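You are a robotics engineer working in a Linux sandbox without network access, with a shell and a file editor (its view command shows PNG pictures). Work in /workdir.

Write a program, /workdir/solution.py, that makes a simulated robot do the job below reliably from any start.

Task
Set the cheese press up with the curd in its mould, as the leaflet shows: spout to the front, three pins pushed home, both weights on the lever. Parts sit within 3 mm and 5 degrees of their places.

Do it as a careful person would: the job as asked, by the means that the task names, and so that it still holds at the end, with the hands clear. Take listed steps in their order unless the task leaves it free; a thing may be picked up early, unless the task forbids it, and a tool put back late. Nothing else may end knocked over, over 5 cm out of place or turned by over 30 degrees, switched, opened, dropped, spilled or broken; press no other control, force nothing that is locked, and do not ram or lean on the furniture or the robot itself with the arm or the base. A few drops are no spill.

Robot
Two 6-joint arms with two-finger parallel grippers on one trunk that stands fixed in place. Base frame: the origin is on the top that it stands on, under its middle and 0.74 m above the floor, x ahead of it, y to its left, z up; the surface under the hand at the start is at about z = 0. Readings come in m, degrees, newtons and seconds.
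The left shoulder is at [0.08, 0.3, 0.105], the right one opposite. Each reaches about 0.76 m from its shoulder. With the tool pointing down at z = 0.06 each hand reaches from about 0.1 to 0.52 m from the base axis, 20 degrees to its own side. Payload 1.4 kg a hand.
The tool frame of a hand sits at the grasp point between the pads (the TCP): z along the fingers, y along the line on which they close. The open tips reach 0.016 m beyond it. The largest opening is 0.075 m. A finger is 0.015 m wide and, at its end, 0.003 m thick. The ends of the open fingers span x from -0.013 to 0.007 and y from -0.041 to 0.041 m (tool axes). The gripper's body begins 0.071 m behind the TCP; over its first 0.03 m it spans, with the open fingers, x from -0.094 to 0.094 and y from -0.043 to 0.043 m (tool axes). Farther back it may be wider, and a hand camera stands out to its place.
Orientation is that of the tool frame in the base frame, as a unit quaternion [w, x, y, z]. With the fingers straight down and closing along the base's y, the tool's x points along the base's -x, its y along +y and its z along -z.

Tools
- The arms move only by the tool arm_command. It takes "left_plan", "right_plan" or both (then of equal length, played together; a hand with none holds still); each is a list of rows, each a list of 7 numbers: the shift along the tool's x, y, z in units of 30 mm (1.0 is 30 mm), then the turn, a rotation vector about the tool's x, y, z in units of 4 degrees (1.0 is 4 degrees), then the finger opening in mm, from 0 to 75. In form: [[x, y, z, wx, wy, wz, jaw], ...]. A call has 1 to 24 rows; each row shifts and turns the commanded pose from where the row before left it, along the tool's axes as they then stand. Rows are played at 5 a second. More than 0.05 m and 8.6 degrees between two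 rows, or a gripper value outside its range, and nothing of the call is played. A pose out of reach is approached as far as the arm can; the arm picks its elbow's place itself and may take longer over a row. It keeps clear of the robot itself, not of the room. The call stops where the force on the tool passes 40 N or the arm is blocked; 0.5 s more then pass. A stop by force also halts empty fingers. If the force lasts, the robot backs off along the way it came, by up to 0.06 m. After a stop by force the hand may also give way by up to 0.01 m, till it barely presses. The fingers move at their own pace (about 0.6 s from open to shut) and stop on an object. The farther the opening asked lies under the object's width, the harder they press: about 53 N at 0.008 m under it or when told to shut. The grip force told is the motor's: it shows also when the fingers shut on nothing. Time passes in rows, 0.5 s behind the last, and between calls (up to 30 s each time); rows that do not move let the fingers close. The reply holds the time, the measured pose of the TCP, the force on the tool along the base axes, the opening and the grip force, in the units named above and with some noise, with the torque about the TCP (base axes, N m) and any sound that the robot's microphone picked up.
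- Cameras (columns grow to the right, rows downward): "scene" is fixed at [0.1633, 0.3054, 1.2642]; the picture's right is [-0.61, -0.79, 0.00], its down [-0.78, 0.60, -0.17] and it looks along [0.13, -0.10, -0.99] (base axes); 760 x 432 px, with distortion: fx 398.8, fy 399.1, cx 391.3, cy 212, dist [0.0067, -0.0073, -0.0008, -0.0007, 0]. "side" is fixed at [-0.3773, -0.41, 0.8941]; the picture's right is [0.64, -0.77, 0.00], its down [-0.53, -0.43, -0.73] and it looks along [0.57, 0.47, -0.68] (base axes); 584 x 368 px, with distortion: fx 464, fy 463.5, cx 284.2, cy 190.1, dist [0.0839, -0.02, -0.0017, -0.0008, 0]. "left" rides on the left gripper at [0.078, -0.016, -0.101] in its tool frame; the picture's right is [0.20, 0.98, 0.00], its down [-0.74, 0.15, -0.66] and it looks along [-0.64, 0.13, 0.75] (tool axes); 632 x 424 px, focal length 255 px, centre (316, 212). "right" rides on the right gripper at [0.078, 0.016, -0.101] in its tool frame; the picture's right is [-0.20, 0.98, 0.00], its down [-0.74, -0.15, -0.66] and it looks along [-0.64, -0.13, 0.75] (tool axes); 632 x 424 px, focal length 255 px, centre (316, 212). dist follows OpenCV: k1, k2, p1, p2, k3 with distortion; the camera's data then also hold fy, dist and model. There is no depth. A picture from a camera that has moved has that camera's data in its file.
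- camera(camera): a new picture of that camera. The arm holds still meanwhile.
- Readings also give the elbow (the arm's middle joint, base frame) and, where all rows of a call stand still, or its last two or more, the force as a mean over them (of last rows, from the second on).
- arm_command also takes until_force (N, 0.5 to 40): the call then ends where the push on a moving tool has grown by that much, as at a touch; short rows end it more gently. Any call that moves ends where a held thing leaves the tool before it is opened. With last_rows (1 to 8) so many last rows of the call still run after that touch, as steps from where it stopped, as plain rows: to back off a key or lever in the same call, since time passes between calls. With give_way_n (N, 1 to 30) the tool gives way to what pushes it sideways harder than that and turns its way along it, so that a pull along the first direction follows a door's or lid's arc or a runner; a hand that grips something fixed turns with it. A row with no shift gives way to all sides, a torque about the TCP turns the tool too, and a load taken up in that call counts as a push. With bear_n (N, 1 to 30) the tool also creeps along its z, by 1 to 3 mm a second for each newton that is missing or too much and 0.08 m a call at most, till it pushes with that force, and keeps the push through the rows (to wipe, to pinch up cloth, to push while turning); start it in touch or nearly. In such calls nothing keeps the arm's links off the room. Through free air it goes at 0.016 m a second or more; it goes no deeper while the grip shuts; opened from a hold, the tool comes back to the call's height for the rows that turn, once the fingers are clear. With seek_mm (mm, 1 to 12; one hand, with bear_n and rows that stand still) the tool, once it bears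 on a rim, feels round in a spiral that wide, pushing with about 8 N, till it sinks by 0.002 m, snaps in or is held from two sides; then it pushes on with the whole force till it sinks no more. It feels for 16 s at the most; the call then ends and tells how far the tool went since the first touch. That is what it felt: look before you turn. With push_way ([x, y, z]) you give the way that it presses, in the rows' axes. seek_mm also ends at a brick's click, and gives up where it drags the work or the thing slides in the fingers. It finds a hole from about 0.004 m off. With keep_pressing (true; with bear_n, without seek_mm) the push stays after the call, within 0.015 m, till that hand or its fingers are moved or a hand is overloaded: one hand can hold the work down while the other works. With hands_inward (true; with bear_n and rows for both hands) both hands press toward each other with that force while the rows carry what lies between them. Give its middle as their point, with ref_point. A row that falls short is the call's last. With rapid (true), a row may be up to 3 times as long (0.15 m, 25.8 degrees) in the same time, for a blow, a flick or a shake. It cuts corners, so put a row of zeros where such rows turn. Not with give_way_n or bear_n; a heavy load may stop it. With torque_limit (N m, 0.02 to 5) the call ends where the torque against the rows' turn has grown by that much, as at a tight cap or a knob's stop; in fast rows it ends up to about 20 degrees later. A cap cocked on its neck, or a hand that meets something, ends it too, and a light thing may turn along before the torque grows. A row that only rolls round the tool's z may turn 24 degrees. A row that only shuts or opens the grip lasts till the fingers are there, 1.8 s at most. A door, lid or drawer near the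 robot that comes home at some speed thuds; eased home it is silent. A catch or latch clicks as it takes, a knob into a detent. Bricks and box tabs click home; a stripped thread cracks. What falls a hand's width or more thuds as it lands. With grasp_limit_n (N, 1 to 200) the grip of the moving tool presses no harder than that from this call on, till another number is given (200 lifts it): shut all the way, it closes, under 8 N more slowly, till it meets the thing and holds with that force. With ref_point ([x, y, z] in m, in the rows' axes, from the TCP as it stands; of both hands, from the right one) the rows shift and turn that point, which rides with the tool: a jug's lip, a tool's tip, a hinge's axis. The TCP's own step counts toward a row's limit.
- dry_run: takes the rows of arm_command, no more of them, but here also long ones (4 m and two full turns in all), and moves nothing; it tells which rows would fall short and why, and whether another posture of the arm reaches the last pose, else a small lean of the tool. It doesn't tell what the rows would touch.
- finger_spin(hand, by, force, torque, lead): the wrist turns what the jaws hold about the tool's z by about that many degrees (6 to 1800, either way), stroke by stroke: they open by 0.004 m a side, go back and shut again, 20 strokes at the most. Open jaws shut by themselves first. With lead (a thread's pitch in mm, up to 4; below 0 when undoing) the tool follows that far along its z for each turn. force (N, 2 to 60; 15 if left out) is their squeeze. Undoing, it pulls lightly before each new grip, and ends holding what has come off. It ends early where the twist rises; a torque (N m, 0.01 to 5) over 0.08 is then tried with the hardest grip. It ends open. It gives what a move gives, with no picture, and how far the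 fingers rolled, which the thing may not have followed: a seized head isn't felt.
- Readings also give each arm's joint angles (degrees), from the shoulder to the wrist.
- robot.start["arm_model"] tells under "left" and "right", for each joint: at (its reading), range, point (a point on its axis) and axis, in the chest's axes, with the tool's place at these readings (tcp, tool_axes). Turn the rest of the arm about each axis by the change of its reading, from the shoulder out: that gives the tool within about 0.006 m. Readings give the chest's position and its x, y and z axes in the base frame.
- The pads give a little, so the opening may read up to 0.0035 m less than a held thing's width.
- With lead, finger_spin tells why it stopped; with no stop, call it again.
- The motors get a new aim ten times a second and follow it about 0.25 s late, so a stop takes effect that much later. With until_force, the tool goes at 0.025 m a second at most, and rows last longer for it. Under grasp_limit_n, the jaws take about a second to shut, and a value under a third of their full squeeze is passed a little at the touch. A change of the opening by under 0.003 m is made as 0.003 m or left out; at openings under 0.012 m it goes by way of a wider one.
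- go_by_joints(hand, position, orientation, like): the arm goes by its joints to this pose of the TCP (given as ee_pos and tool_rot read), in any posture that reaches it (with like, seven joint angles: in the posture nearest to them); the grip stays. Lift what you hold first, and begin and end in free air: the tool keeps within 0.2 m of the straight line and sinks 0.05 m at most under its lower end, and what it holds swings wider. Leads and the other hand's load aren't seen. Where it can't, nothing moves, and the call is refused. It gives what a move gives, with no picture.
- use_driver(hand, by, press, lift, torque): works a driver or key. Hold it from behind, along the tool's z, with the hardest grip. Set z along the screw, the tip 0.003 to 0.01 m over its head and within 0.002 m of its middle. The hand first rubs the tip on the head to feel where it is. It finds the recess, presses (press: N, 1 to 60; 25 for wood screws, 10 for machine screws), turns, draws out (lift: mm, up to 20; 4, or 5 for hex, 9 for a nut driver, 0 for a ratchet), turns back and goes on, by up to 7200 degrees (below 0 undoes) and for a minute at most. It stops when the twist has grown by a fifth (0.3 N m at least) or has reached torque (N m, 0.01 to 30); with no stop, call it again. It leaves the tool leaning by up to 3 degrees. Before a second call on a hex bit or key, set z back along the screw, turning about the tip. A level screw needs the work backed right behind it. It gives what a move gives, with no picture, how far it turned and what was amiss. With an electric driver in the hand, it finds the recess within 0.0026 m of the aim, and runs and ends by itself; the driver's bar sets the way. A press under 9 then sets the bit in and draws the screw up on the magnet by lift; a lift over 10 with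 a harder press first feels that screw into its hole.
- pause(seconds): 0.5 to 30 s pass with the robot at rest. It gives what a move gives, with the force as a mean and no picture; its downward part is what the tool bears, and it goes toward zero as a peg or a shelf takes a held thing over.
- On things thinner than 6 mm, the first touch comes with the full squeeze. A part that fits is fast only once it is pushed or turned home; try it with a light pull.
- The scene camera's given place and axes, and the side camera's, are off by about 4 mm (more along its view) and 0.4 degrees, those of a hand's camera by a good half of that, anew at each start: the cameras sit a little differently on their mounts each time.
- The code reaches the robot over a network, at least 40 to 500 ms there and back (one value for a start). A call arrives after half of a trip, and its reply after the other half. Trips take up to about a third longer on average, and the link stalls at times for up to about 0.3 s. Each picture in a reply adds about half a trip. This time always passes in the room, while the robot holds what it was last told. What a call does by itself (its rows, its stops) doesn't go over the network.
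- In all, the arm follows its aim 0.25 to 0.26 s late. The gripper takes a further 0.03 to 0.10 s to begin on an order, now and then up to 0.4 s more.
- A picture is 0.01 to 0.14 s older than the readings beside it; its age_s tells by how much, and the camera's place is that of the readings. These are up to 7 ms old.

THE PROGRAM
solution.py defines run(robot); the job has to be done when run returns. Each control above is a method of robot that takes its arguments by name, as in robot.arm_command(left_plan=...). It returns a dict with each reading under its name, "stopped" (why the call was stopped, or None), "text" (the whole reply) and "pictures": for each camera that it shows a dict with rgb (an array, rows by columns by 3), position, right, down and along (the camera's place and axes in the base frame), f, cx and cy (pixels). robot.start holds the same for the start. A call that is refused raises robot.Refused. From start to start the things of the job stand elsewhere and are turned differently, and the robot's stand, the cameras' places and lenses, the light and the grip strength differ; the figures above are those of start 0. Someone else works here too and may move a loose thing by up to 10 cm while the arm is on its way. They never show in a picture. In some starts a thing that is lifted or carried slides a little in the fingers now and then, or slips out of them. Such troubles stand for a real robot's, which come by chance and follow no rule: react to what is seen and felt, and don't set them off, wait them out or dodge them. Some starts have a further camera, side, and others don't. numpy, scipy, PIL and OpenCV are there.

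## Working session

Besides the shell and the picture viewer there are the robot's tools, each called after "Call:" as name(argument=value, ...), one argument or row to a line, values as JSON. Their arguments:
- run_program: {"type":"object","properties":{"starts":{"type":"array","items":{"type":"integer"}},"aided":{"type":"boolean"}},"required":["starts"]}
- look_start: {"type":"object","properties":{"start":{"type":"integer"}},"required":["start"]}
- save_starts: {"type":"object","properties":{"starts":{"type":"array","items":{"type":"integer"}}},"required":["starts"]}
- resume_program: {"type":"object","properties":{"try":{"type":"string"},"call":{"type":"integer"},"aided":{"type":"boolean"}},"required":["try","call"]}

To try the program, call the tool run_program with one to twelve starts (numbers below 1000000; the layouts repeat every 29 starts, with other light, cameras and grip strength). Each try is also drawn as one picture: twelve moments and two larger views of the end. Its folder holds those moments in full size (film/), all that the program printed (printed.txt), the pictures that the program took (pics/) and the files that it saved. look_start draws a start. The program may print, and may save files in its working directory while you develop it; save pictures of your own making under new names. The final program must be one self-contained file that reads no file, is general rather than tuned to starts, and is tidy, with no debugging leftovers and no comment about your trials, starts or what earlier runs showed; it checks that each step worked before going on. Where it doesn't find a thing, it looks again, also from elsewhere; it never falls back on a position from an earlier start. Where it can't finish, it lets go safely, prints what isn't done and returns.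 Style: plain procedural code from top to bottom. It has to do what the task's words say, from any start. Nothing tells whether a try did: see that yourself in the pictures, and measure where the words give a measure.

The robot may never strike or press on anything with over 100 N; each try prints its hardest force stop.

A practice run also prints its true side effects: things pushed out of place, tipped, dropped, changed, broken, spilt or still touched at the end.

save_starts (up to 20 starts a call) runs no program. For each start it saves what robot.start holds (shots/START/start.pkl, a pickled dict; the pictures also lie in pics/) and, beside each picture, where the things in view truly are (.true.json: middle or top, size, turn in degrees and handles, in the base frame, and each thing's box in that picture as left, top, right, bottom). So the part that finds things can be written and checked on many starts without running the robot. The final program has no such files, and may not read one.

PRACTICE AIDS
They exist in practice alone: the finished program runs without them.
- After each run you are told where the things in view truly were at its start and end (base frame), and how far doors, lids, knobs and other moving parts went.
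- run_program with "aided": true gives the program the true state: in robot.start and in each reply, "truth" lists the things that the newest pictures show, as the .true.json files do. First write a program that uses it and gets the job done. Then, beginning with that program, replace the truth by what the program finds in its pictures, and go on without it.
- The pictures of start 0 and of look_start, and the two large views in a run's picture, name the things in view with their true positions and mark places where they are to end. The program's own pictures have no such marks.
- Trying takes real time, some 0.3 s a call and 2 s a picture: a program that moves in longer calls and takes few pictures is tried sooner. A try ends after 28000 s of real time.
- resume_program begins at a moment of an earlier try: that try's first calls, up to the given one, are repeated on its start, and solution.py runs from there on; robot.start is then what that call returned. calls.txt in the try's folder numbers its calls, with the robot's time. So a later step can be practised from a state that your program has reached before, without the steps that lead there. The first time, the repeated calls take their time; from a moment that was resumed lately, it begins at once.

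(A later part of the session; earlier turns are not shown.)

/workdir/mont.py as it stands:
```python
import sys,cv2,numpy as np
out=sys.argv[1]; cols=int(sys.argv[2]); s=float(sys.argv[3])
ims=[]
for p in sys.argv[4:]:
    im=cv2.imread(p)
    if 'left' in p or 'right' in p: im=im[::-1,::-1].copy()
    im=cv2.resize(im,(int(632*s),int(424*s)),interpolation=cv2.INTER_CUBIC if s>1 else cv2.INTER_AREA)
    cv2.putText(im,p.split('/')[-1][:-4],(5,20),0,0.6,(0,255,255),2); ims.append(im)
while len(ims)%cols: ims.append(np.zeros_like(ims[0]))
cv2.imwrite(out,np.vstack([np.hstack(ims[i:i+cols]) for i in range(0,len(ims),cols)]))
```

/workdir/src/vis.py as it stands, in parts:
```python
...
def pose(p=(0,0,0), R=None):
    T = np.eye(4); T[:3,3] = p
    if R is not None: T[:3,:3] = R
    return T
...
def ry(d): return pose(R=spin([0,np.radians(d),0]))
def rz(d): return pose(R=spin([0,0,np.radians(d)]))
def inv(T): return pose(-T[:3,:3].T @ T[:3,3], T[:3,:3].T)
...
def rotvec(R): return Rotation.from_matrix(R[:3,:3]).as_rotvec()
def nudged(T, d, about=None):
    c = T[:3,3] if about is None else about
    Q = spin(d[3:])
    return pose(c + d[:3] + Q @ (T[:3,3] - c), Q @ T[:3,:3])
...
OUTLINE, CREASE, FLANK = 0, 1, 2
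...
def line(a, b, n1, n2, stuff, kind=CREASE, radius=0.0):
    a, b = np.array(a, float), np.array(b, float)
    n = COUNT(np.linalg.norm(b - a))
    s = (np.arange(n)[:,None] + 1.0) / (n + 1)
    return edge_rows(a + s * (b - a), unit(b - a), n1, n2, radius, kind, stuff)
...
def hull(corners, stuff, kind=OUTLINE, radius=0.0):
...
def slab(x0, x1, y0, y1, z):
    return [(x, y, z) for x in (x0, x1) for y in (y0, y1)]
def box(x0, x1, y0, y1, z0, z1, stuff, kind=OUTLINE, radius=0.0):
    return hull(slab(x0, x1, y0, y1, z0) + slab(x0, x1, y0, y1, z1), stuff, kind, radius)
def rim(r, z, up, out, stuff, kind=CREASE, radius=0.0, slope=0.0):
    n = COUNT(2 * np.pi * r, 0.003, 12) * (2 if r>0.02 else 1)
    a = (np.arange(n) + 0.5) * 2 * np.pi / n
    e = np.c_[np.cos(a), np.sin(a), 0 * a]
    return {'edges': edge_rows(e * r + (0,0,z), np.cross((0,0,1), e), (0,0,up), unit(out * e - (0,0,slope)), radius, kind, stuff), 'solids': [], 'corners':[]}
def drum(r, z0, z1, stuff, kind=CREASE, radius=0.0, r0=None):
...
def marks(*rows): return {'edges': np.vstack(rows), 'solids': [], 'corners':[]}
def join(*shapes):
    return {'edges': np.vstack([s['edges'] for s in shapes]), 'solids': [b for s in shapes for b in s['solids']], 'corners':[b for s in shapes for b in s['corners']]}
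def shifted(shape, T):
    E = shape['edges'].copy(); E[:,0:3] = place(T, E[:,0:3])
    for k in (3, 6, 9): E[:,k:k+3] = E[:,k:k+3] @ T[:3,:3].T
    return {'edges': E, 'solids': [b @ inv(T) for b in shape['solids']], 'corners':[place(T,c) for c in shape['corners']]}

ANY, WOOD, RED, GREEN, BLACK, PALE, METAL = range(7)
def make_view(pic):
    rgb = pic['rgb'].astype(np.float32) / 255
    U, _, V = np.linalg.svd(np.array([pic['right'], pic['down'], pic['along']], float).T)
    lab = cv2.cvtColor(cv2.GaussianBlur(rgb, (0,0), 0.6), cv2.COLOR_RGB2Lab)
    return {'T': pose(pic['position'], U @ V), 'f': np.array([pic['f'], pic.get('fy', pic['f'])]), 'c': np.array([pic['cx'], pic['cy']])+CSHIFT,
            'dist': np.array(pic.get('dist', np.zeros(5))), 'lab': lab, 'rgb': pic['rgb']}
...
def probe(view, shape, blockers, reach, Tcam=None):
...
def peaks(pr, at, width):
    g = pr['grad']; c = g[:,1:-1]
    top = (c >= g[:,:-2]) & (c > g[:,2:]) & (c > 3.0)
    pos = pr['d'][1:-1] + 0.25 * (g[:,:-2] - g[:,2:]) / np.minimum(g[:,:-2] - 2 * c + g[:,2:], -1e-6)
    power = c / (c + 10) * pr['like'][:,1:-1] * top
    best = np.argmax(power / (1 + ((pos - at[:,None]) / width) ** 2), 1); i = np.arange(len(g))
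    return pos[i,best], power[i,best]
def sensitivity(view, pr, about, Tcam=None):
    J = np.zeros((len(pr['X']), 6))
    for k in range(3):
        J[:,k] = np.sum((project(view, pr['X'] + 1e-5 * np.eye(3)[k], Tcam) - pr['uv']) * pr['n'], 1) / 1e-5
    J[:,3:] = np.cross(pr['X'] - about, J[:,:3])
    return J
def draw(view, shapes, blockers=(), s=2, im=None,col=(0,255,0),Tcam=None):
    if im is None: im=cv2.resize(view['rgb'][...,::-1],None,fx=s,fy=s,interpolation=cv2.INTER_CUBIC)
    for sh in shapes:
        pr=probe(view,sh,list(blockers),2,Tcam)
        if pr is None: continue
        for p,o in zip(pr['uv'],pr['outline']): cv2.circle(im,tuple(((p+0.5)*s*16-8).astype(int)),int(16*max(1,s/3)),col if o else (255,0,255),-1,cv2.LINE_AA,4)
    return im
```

Call:
run_program(
  starts=[8,3,16],
  aided=true,
)

```text
start 8: the program ran to its end; ended at 73 s after 84 calls; force stops 0; side effects: none; picture: runs/005_start8/film.png
truly, at the start (base frame, m): steel whey tray middle [0.252, 0.386, 0.009], turned -68.0 degrees; white cheese mould middle [0.167, 0.142, 0.039], turned -60.0 degrees; fresh curd middle [0.353, 0.233, 0.035], turned -77.0 degrees; green follower middle [0.532, 0.005, 0.017], turned 110.0 degrees; oak cross beam middle [0.245, -0.167, 0.012], turned -88.0 degrees; red press pin middle [0.329, -0.159, 0.008], turned -111.0 degrees; red press pin middle [0.355, -0.231, 0.008], turned -70.0 degrees; red press pin middle [0.337, -0.293, 0.008], turned -98.0 degrees; beech plunger middle [0.165, -0.104, 0.037], turned -118.0 degrees; ash lever middle [0.448, -0.316, 0.028], turned -87.0 degrees; iron press weight middle [0.204, -0.368, 0.009], turned -102.0 degrees; iron press weight middle [0.294, -0.43, 0.009], turned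 -133.0 degrees; curd stand middle [0.353, 0.233, 0.003], turned -77.0 degrees; cheese press leaflet middle [0.658, 0.382, 0.133], turned -89.0 degrees; plunger stand middle [0.233, 0.035, 0.013], turned -90.0 degrees
truly, at the end (base frame, m): steel whey tray middle [0.252, 0.386, 0.009], turned -68.0 degrees; white cheese mould middle [0.167, 0.142, 0.039], turned -60.0 degrees; fresh curd middle [0.353, 0.233, 0.035], turned -77.0 degrees; green follower middle [0.532, 0.005, 0.017], turned 110.0 degrees; oak cross beam middle [0.245, -0.167, 0.012], turned -88.0 degrees; red press pin middle [0.329, -0.159, 0.008], turned -111.0 degrees; red press pin middle [0.355, -0.231, 0.008], turned -70.0 degrees; red press pin middle [0.337, -0.293, 0.008], turned -98.0 degrees; beech plunger middle [0.165, -0.104, 0.037], turned -118.0 degrees; ash lever middle [0.448, -0.316, 0.028], turned -87.0 degrees; iron press weight middle [0.204, -0.368, 0.009], turned -102.0 degrees; iron press weight middle [0.294, -0.43, 0.009], turned -133.0 degrees; plunger stand middle [0.233, 0.035, 0.013], turned -90.0 degrees; curd stand middle [0.353, 0.233, 0.003], turned -77.0 degrees
skip left [0.4, 0.227, 0.23] -80 25
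skip left [0.27, 0.007000000000000003, 0.22] -10 18
skip right [0.4, -0.213, 0.23] 80 25
skip right [0.27, 0.007000000000000003, 0.22] 10 18

start 3: the program ran to its end; ended at 74 s after 84 calls; force stops 0; side effects: none; picture: runs/005_start3/film.png
truly, at the start (base frame, m): steel whey tray middle [0.258, 0.451, 0.009], turned 94.0 degrees; white cheese mould middle [0.17, 0.24, 0.039], turned -64.0 degrees; fresh curd middle [0.366, 0.243, 0.035], turned -76.0 degrees; green follower middle [0.087, 0.056, 0.017], turned 8.0 degrees; oak cross beam middle [0.146, -0.158, 0.012], turned 92.0 degrees; red press pin middle [0.393, -0.188, 0.008], turned -85.0 degrees; red press pin middle [0.245, -0.195, 0.008], turned -113.0 degrees; red press pin middle [0.386, -0.294, 0.008], turned -84.0 degrees; beech plunger middle [0.546, 0.013, 0.037], turned -9.0 degrees; ash lever middle [0.513, -0.231, 0.028], turned -69.0 degrees; iron press weight middle [0.265, -0.361, 0.009], turned -124.0 degrees; iron press weight middle [0.381, -0.372, 0.009], turned 37.0 degrees; curd stand middle [0.366, 0.243, 0.003], turned -76.0 degrees; cheese press leaflet middle [0.595, 0.287, 0.133], turned -102.0 degrees; plunger stand middle [0.233, 0.035, 0.013], turned -90.0 degrees
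truly, at the end (base frame, m): steel whey tray middle [0.258, 0.451, 0.009], turned 94.0 degrees; white cheese mould middle [0.17, 0.24, 0.039], turned -64.0 degrees; fresh curd middle [0.366, 0.243, 0.035], turned -76.0 degrees; green follower middle [0.087, 0.056, 0.017], turned 8.0 degrees; oak cross beam middle [0.146, -0.158, 0.012], turned 92.0 degrees; red press pin middle [0.393, -0.188, 0.008], turned -85.0 degrees; red press pin middle [0.245, -0.195, 0.008], turned -113.0 degrees; red press pin middle [0.386, -0.294, 0.008], turned -84.0 degrees; beech plunger middle [0.546, 0.013, 0.037], turned -9.0 degrees; ash lever middle [0.513, -0.231, 0.028], turned -69.0 degrees; iron press weight middle [0.265, -0.361, 0.009], turned -124.0 degrees; iron press weight middle [0.381, -0.372, 0.009], turned 37.0 degrees; plunger stand middle [0.233, 0.035, 0.013], turned -90.0 degrees; curd stand middle [0.366, 0.243, 0.003], turned -76.0 degrees; cheese press leaflet middle [0.595, 0.287, 0.133], turned -102.0 degrees
skip left [0.4, 0.227, 0.23] -80 25
skip left [0.27, 0.007000000000000003, 0.22] -10 18
skip right [0.4, -0.213, 0.23] 80 25
skip right [0.27, 0.007000000000000003, 0.22] 10 18

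start 16: the program ran to its end; ended at 83 s after 84 calls; force stops 0; side effects: none; picture: runs/005_start16/film.png
truly, at the start (base frame, m): steel whey tray middle [0.334, 0.386, 0.009], turned 104.0 degrees; white cheese mould middle [0.156, 0.168, 0.039], turned -76.0 degrees; fresh curd middle [0.426, 0.225, 0.035], turned 46.0 degrees; green follower middle [0.247, 0.141, 0.017], turned -98.0 degrees; oak cross beam middle [0.178, -0.145, 0.012], turned -102.0 degrees; red press pin middle [0.291, -0.183, 0.008], turned -70.0 degrees; red press pin middle [0.328, -0.242, 0.008], turned -102.0 degrees; red press pin middle [0.354, -0.309, 0.008], turned 114.0 degrees; beech plunger middle [0.485, -0.033, 0.037], turned 96.0 degrees; ash lever middle [0.518, -0.241, 0.028], turned -119.0 degrees; iron press weight middle [0.257, -0.382, 0.009], turned -94.0 degrees; iron press weight middle [0.346, -0.404, 0.009], turned -56.0 degrees; curd stand middle [0.406, 0.234, 0.003], turned -86.0 degrees; cheese press leaflet middle [0.617, 0.309, 0.133], turned -80.0 degrees; plunger stand middle [0.233, 0.035, 0.013], turned -90.0 degrees
truly, at the end (base frame, m): steel whey tray middle [0.334, 0.386, 0.009], turned 104.0 degrees; white cheese mould middle [0.156, 0.168, 0.039], turned -76.0 degrees; fresh curd middle [0.426, 0.225, 0.035], turned 46.0 degrees; green follower middle [0.247, 0.141, 0.017], turned -98.0 degrees; oak cross beam middle [0.178, -0.145, 0.012], turned -102.0 degrees; red press pin middle [0.291, -0.183, 0.008], turned -70.0 degrees; red press pin middle [0.328, -0.242, 0.008], turned -102.0 degrees; red press pin middle [0.354, -0.309, 0.008], turned 114.0 degrees; beech plunger middle [0.485, -0.033, 0.037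], turned 96.0 degrees; ash lever middle [0.518, -0.241, 0.028], turned -119.0 degrees; iron press weight middle [0.257, -0.382, 0.009], turned -94.0 degrees; iron press weight middle [0.346, -0.404, 0.009], turned -56.0 degrees; plunger stand middle [0.233, 0.035, 0.013], turned -90.0 degrees; curd stand middle [0.406, 0.234, 0.003], turned -86.0 degrees; cheese press leaflet middle [0.617, 0.309, 0.133], turned -80.0 degrees
skip left [0.4, 0.227, 0.23] -80 25
skip left [0.27, 0.007000000000000003, 0.22] -10 18
skip right [0.4, -0.213, 0.23] 80 25
skip right [0.27, 0.007000000000000003, 0.22] 10 18
```

```bash
cd /workdir; P=runs/005_start8/pics; ls $P/*.png | xargs -n1 basename | tr '\n' ' '; python3 mont.py v/a.png 2 1.2 $(ls $P/*.png | tail -4)
```

```text
000_left.png 000_right.png 000_scene.png 000_side.png 002_right.png 004_left.png 007_left.png 009_left.png 011_left.png 014_left.png 016_left.png 018_left.png 020_left.png 023_left.png 025_left.png 027_left.png 030_left.png 032_left.png 034_left.png 036_left.png 039_left.png 041_left.png 044_right.png 046_right.png 048_right.png 051_right.png 053_right.png 055_right.png 057_right.png 060_right.png 062_right.png 064_right.png 067_right.png 069_right.png 071_right.png 073_right.png 076_right.png 078_right.png 079_scene.png 080_side.png 082_right.png 085_left.png 086_right.png 088_left.png 089_right.png 091_left.png 092_right.png 094_left.png 095_right.png 
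```

View /workdir/v/a.png

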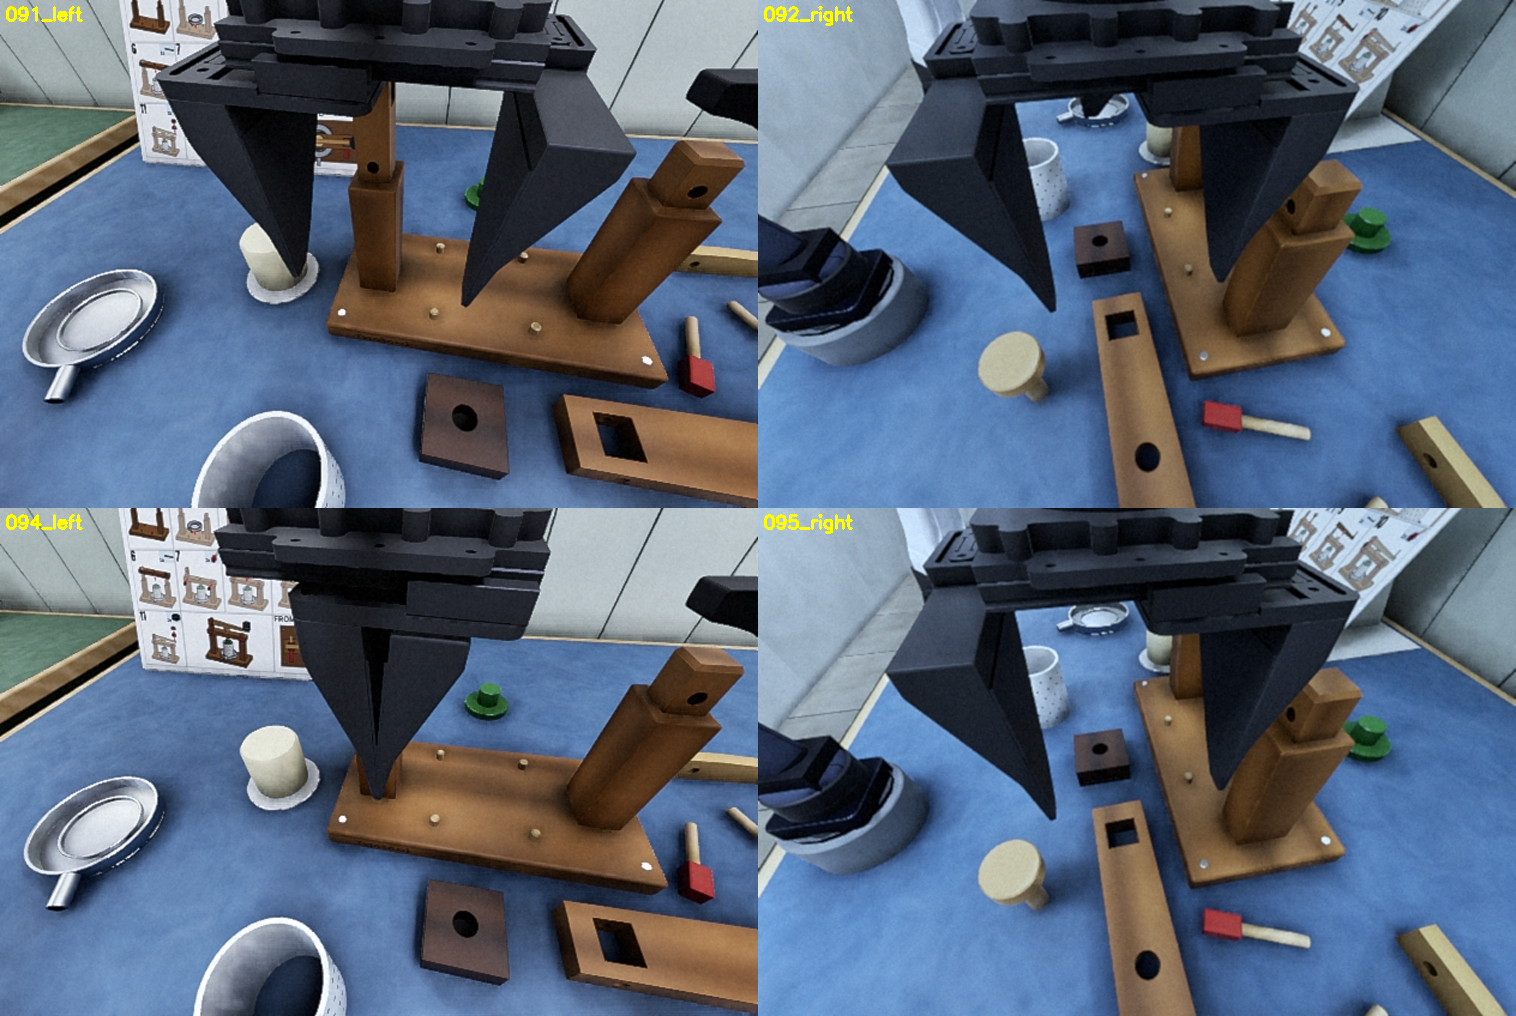

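```bash
cd /workdir; cat >> src/vis.py <<'E'
def coarse(probes, Js, rng):
    J = np.vstack(Js); k = J.shape[1]; n = probes[0]['grad'].shape[1]
    g = np.vstack([p['grad'] for p in probes]); like = np.vstack([p['like'] for p in probes])
    top = np.zeros(g.shape, bool); top[:,1:-1] = (g[:,1:-1] >= g[:,:-2]) & (g[:,1:-1] > g[:,2:])
    power = (np.maximum(g - 2, 0) / (g + 8) * like * top).astype(np.float32)
    pick = rng.permutation(len(J))[:260]; J, power = J[pick], power[pick]
    rows = np.arange(len(J)) * n; spread = np.sqrt(np.mean(np.sum(J * J, 1)))
    Z = rng.normal(size=(1500, k)); Z[0] = 0; width = max(1.5, spread / 4); scale = 1.0
    root = np.linalg.cholesky(np.linalg.inv(J.T @ J / len(J) + np.eye(k) * 1.0))
    while True:
        S = power.copy(); w = int(2 * width * 1.5)
        for s in range(1, min(w, n - 1) + 1):
            f = np.float32(np.exp(-0.5 * (s / (2 * width / 1.5)) ** 2))
            S[:,s:] = np.maximum(S[:,s:], power[:,:-s] * f); S[:,:-s] = np.maximum(S[:,:-s], power[:,s:] * f)
        S[:,0] = S[:,-1] = 0
        at = np.clip(np.rint(2 * (Z @ J.T)).astype(int) + n // 2, 0, n - 1)
        score = S.ravel()[at + rows].mean(1) - 0.004 * np.sum(Z * Z, 1)
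        order = np.argsort(-score)
        if width <= 1.0: return Z[order[0]]
        keep = Z[order[:30]]
        Z = np.vstack([keep, keep[rng.integers(0, 30, 600)] + rng.normal(size=(600, k)) @ root.T * width * 0.45])
        width *= 0.75
def align(views, shape, blockers, about, basis, reaches=(12, 5, 3, 3)):
    """Rigid correction D of `shape` that fits the pictures. basis: 6 x k one-sigma twists about `about`."""
    rng = np.random.default_rng(0); k = basis.shape[1]; z = np.zeros(k); H = np.eye(k); out = None
    for reach in reaches:
        D = nudged(np.eye(4), basis @ z, about); back = inv(D)
        probes, Js = [], []
        for view in views:
            Tc = back @ view['T']
            pr = probe(view, shape, blockers + [b @ D for b in view.get('mask', [])], reach, Tc)
            if pr:
                probes.append(pr); Js.append(sensitivity(view, pr, about, Tc) @ np.kron(np.eye(2), back[:3,:3]) @ basis)
        if not probes: return {'D': D, 'share': 0.0, 'count': 0, 'z': z, 'info': np.eye(k), 'rms': 9}
        step = coarse(probes, Js, rng) if reach > 6 else np.zeros(k)
        J = np.vstack(Js)
        for width in ((2.0, 1.2, 0.8, 0.8) if reach > 3 else (1.0, 0.7, 0.6, 0.6)):
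            found = [peaks(pr, j @ step, 1.5 * width) for pr, j in zip(probes, Js)]
            pos, power = (np.concatenate(c) for c in zip(*found))
            r = pos - J @ step; w = power / (1 + (r / width) ** 2) ** 2 / 0.7 ** 2
            H = (J.T * w) @ J + np.eye(k)
            step = step + np.linalg.solve(H, J.T @ (w * r) - z - step)
        z = z + step
    good = (np.abs(r) < 1.0) & (power > 0.15)
    return {'D': nudged(np.eye(4), basis @ z, about), 'share': good.mean(), 'count': int(good.sum()), 'z': z, 'info': H, 'rms': float(np.sqrt(np.mean(r[good]**2))) if good.any() else 9}
def loose(mm, deg): return np.diag([mm * 1e-3] * 3 + [np.radians(deg)] * 3)
def flat(mm, deg=0): return loose(mm, deg)[:, [0, 1, 5] if deg else [0, 1]]
E
cat > models.py <<'E'
import sys; sys.path.insert(0,'src')
from vis import *
import vis,pickle,json,os
P0=dict(bx=67,by=140,bh=16,br=1.5,px=23,py=18,pc=100,ph=115,pr=1.5,tx=13,ty=13,t1=150,t2=208,cz=5,cx=2,h1=127,h2=190,hr=4.5,slot=7,slotz=175,sx=43.5,sr=3.5,sh=25,wx=55,wy=128,wr=4,wz=16.5,
 Bl=130,Bw=23,Bh=24,Bs=14,Bc=100,Br=7.5,Bp=4.5,
 Nw=8,Nh=8,Nl=28,Nr=4,Ne=1.5,
 Wr=26,Wh=17,Wi=4.5,
 Ur=20,Uz=62,Uh=74,Us=7,
 Fr=29,Fz=10,Fk=12,Fh=34,
 Cr=29,Cr0=29,Ch=58,Ce=1.5,
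 Mr=33,Mi=30,Mh=78,
 Tr=56,Ti=54,Tr0=53,Th=18,Tq=36,Tqi=34,Tqz=6,Tw=6,Tz=8,
 L0=136,L1=132,Lw=6,Lh=20,Lk=20,Lt=10,Lx=120,Lz=10,Lp=124,Lr=3.5,Ld=12,Ldz=14,Lph=55)
if os.path.exists('params.json'): P0.update(json.load(open('params.json')))
class O:
    def __init__(s,d):
        for k,v in d.items(): setattr(s,k,v*1e-3)
def hole_x(x,y,z,r,up): return shifted(rim(r,0,1,-1,WOOD),pose((x,y,z))@ry(90*up))
def press(p):
    S=[box(-p.bx,p.bx,-p.by,p.by,0,p.bh,WOOD,radius=p.br)]
    for s in(1,-1):
        y=s*p.pc
        S.append(box(-p.px,p.px,y-p.py,y+p.py,p.bh-0.005,p.ph,WOOD,radius=p.pr))
        for u in(1,-1):
            S.append(hole_x(u*p.tx,y,p.h1,p.hr,u))
            S.append(shifted(drum(p.sr,p.bh-0.002,p.sh,WOOD),pose((u*p.sx,s*p.sx,0))))
            S.append(shifted(rim(p.wr,p.wz,1,1,ANY),pose((u*p.wx,s*p.wy,0))))
    y=-p.pc
    S.append(hull(slab(-p.tx,p.tx,y-p.ty,y+p.ty,p.ph-0.004)+slab(-p.tx,p.tx,y-p.ty,y+p.ty,p.t1-p.cz)+slab(-p.tx+p.cx,p.tx-p.cx,y-p.ty+p.cx,y+p.ty-p.cx,p.t1),WOOD))
    y=p.pc
    S.append(box(-p.tx,p.tx,y-p.ty,y+p.ty,p.ph-0.004,p.slotz,WOOD))
    for u in(1,-1):
        S.append(hull(slab(u*p.slot,u*p.tx,y-p.ty,y+p.ty,p.slotz-0.004)+slab(u*p.slot,u*p.tx,y-p.ty,y+p.ty,p.t2-p.cz)+slab(u*p.slot,u*(p.tx-p.cx),y-p.ty+p.cx,y+p.ty-p.cx,p.t2),WOOD))
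        S.append(hole_x(u*p.tx,y,p.h2,p.hr,u))
    return join(*S)
def beam(p):  # long axis y
    S=[box(-p.Bw,p.Bw,-p.Bl,p.Bl,0,p.Bh,WOOD,CREASE),rim(p.Br,p.Bh,1,-1,WOOD),rim(p.Br,0,-1,-1,WOOD)]
    for s in(1,-1):
        c=np.array([0,s*p.Bc,0])
        for z,up in((p.Bh,1),(0,-1)):
          for n in np.array([(1,0,0),(-1,0,0),(0,1,0),(0,-1,0)],float):
            t=np.cross((0,0,1),n); S.append(marks(line(c+(0,0,z)+p.Bs*(n-t),c+(0,0,z)+p.Bs*(n+t),(0,0,up),-n,WOOD)))
        for u in(1,-1): S.append(hole_x(u*p.Bw,s*p.Bc,p.Bh/2,p.Bp,u))
    return join(*S)
def pin(p):  # tip toward +x, origin at middle of length, axis at z=0
    return join(box(-0.039,-0.039+p.Nl,-p.Nw,p.Nw,-p.Nh,p.Nh,RED,radius=p.Ne),shifted(drum(p.Nr,-0.041+p.Nl,0.039,WOOD,OUTLINE,0.001),ry(90)))
def weight(p): return join(drum(p.Wr,0,p.Wh,BLACK,OUTLINE),rim(p.Wi,p.Wh,1,-1,BLACK))
def plunger(p): return join(drum(p.Ur,p.Uz,p.Uh,WOOD),drum(p.Us,0,p.Uz+0.002,WOOD,OUTLINE))
def follower(p): return join(drum(p.Fr,0,p.Fz,GREEN),drum(p.Fk,p.Fz-0.002,p.Fh,GREEN))
def curd(p): return drum(p.Cr,0,p.Ch,PALE,OUTLINE,p.Ce,p.Cr0)
def mould(p): return join(drum(p.Mr,0,p.Mh,PALE,OUTLINE),rim(p.Mi,p.Mh,1,-1,PALE))
def tray(p):  # spout toward -x
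    d=drum(p.Tr,0,p.Th,ANY,CREASE,0,p.Tr0); d['solids']=[]
    ring=join(rim(p.Tq,p.Tqz,1,1,ANY),rim(p.Tqi,p.Tqz,1,-1,ANY))
    return join(d,rim(p.Ti,p.Th,1,-1,ANY),ring,shifted(drum(p.Tw,0.056,0.082,ANY,OUTLINE),pose((0,0,p.Tz))@ry(-90)))
def lever(p):  # hole end toward +y
    body=hull([(x,y,z) for x in(-p.Lw,p.Lw) for y,z in((p.L0,0),(p.L0,p.Lh),(p.Lk,p.Lh),(-p.L1,p.Lt),(-p.L1,0))],WOOD,CREASE)
    return join(body,hole_x(p.Lw,p.Lx,p.Lz,p.hr,1),hole_x(-p.Lw,p.Lx,p.Lz,p.hr,-1),shifted(join(drum(p.Lr,p.Ldz-0.001,p.Lph,WOOD,OUTLINE),drum(p.Ld,p.Ldz-0.003,p.Ldz,ANY,OUTLINE)),pose((0,-p.Lp,0))))
BUILD=dict(press=press,beam=beam,pin=pin,weight=weight,plunger=plunger,follower=follower,curd=curd,mould=mould,tray=tray,lever=lever)
def truth_poses(tr):
    out=[]
    for t in tr:
        n=t['name'].split()[-1]
        if n not in BUILD: continue
        c=np.array(t['centre']);c[2]=t['foot_top_z'][0]; a=t['yaw']
        if n=='pin': T=pose(t['centre'])@rz(a+90)
        elif n=='tray': T=pose(c)@rz(a+90)@pose((0.013,0,0))
        else: T=pose(c)@rz(a+90)
        out.append((n,T))
    return out
def tool_pose(r,h):
    q=r[h+'_tool_rot']; return pose(r[h+'_ee_pos'],Rotation.from_quat([q[1],q[2],q[3],q[0]]).as_matrix())
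def finger_mask(gap):
    S=[]
    for s in(1,-1):
        g=gap/2
        S+=hull([(x,s*(g+y),z) for x,y,z in[(-0.004,-0.002,0.019),(0.008,-0.002,0.019),(-0.004,0.006,0.019),(0.008,0.006,0.019),(0.012,-0.002,-0.06),(-0.07,-0.002,-0.06),(0.012,0.032,-0.055),(-0.07,0.032,-0.06)]],ANY)['solids']
    return S+box(-0.1,-0.005,-0.07,0.07,-0.2,-0.052,ANY)['solids']
E
cat > t3.py <<'E'
from models import *
p=O(P0); SH={k:f(p) for k,f in BUILD.items()}
log=pickle.load(open('runs/005_start8/log.pkl','rb'))
ims=[]
for i in (1,7,9,20,25,29):
    r=log[i]; h=list(r['pictures'])[0]; v=make_view(r['pictures'][h]); Tt=tool_pose(r,h)
    v['mask']=[b@inv(Tt) for b in finger_mask(0.075)]
    things=[('press',pose((0.37,0.007,0)))]+truth_poses(r['truth'])
    W=join(*[shifted(SH[n],T) for n,T in things])
    f=align([v],W,[],Tt[:3,3],loose(6,3),(40,16,8,5,3))
    print(h,f['share'],f['count'],np.round(f['z']*[6,6,6,3,3,3],1))
    ims.append(draw(v,[shifted(W,f['D'])],v['mask'],1.5)[::-1,::-1])
cv2.imwrite('v/a.png',np.vstack([np.hstack(ims[i:i+2]) for i in (0,2,4)]))
E
time python3 t3.py
```

```text
Traceback (most recent call last):
  File "/workdir/t3.py", line 6, in <module>
    r=log[i]; h=list(r['pictures'])[0]; v=make_view(r['pictures'][h]); Tt=tool_pose(r,h)
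                                                                          ~~~~~~~~~^^^^^
  File "/workdir/models.py", line 72, in tool_pose
    q=r[h+'_tool_rot']; return pose(r[h+'_ee_pos'],Rotation.from_quat([q[1],q[2],q[3],q[0]]).as_matrix())
      ~^^^^^^^^^^^^^^^
KeyError: 'left_tool_rot'

real	0m0.532s
user	0m0.621s
sys	0m0.063s
```

View /workdir/v/a.png

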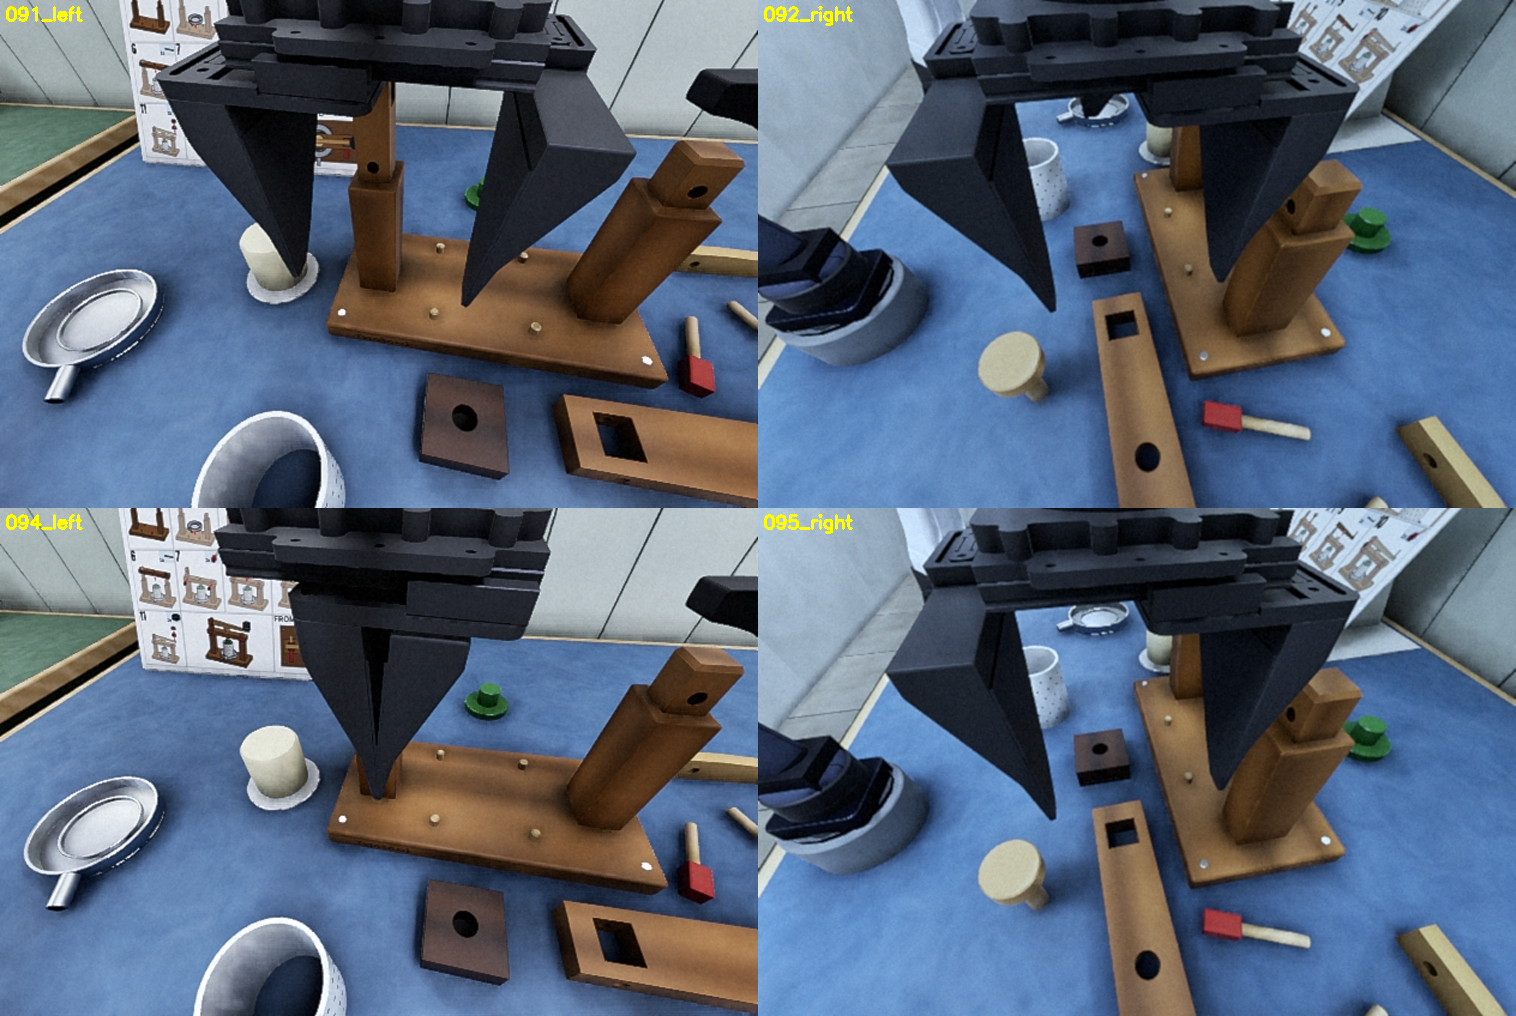

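```bash
cd /workdir; cat >> models.py <<'E'
def mount(start,h):
    st=pickle.load(open(f'shots/{start}/start.pkl','rb')); return inv(tool_pose(st,h))@make_view(st['pictures'][h])['T']
E
python3 - <<'E'
from models import *
np.set_printoptions(precision=4,suppress=True)
for s in (0,8,3,16,2):
    for h in('left','right'): M=mount(s,h); print(s,h,M[:3,3],np.degrees(rotvec(M)))
log=pickle.load(open('runs/005_start8/log.pkl','rb')); print(log[1].keys(), [t['name'] for t in log[1]['truth']])
E
sed -i 's/Tt=tool_pose(r,h)/Tt=v["T"]@inv(mount(8,h))/' t3.py; time python3 t3.py
```

```text
0 left [ 0.0772 -0.0158 -0.1006] [-34.3945 -28.0067  74.6437]
0 right [ 0.0788  0.0154 -0.0999] [-29.5613 -36.2665  96.684 ]
8 left [ 0.0787 -0.0156 -0.1007] [-34.3224 -27.9676  74.6889]
8 right [ 0.0776  0.016  -0.1   ] [-29.5051 -36.2658  96.6892]
3 left [ 0.0773 -0.016  -0.1005] [-34.302  -27.8829  74.6462]
3 right [ 0.0783  0.016  -0.1002] [-29.3288 -36.2771  96.7142]
16 left [ 0.0784 -0.0172 -0.1005] [-34.2879 -27.9387  74.6699]
16 right [ 0.0786  0.0166 -0.1   ] [-29.4615 -36.3199  96.7917]
2 left [ 0.0776 -0.017  -0.1008] [-34.255  -27.9763  74.6944]
2 right [ 0.0786  0.0161 -0.0999] [-29.4692 -36.1732  96.7822]
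dict_keys(['stopped', 'text', 'taken', 'truth', 'pictures']) ['steel whey tray', 'white cheese mould', 'fresh curd', 'green follower', 'oak cross beam', 'red press pin', 'red press pin', 'red press pin', 'beech plunger', 'ash lever', 'iron press weight', 'iron press weight', 'curd stand', 'plunger stand', 'cheese press leaflet']
left 0.5125858123569794 224 [ 8.4  1.2  6.2  0.9 -2.8  1.1]
left 0.3695054945054945 269 [ 6.1  3.9 -0.9 -3.3 -3.6  0.7]
left 0.4531645569620253 358 [  0.2 -13.5   5.4  -3.   -3.1   1. ]
right 0.4351073762838469 466 [-0.4  9.  11.   3.5 -4.1 -1.4]
right 0.4230769230769231 396 [-5.4 15.9  5.5  5.9 -2.5 -1.8]
right 0.11283185840707964 102 [-0.2 -5.3 10.6  1.8 -0.3  2.8]
real	0m1.673s
user	0m2.671s
sys	0m0.092s
```

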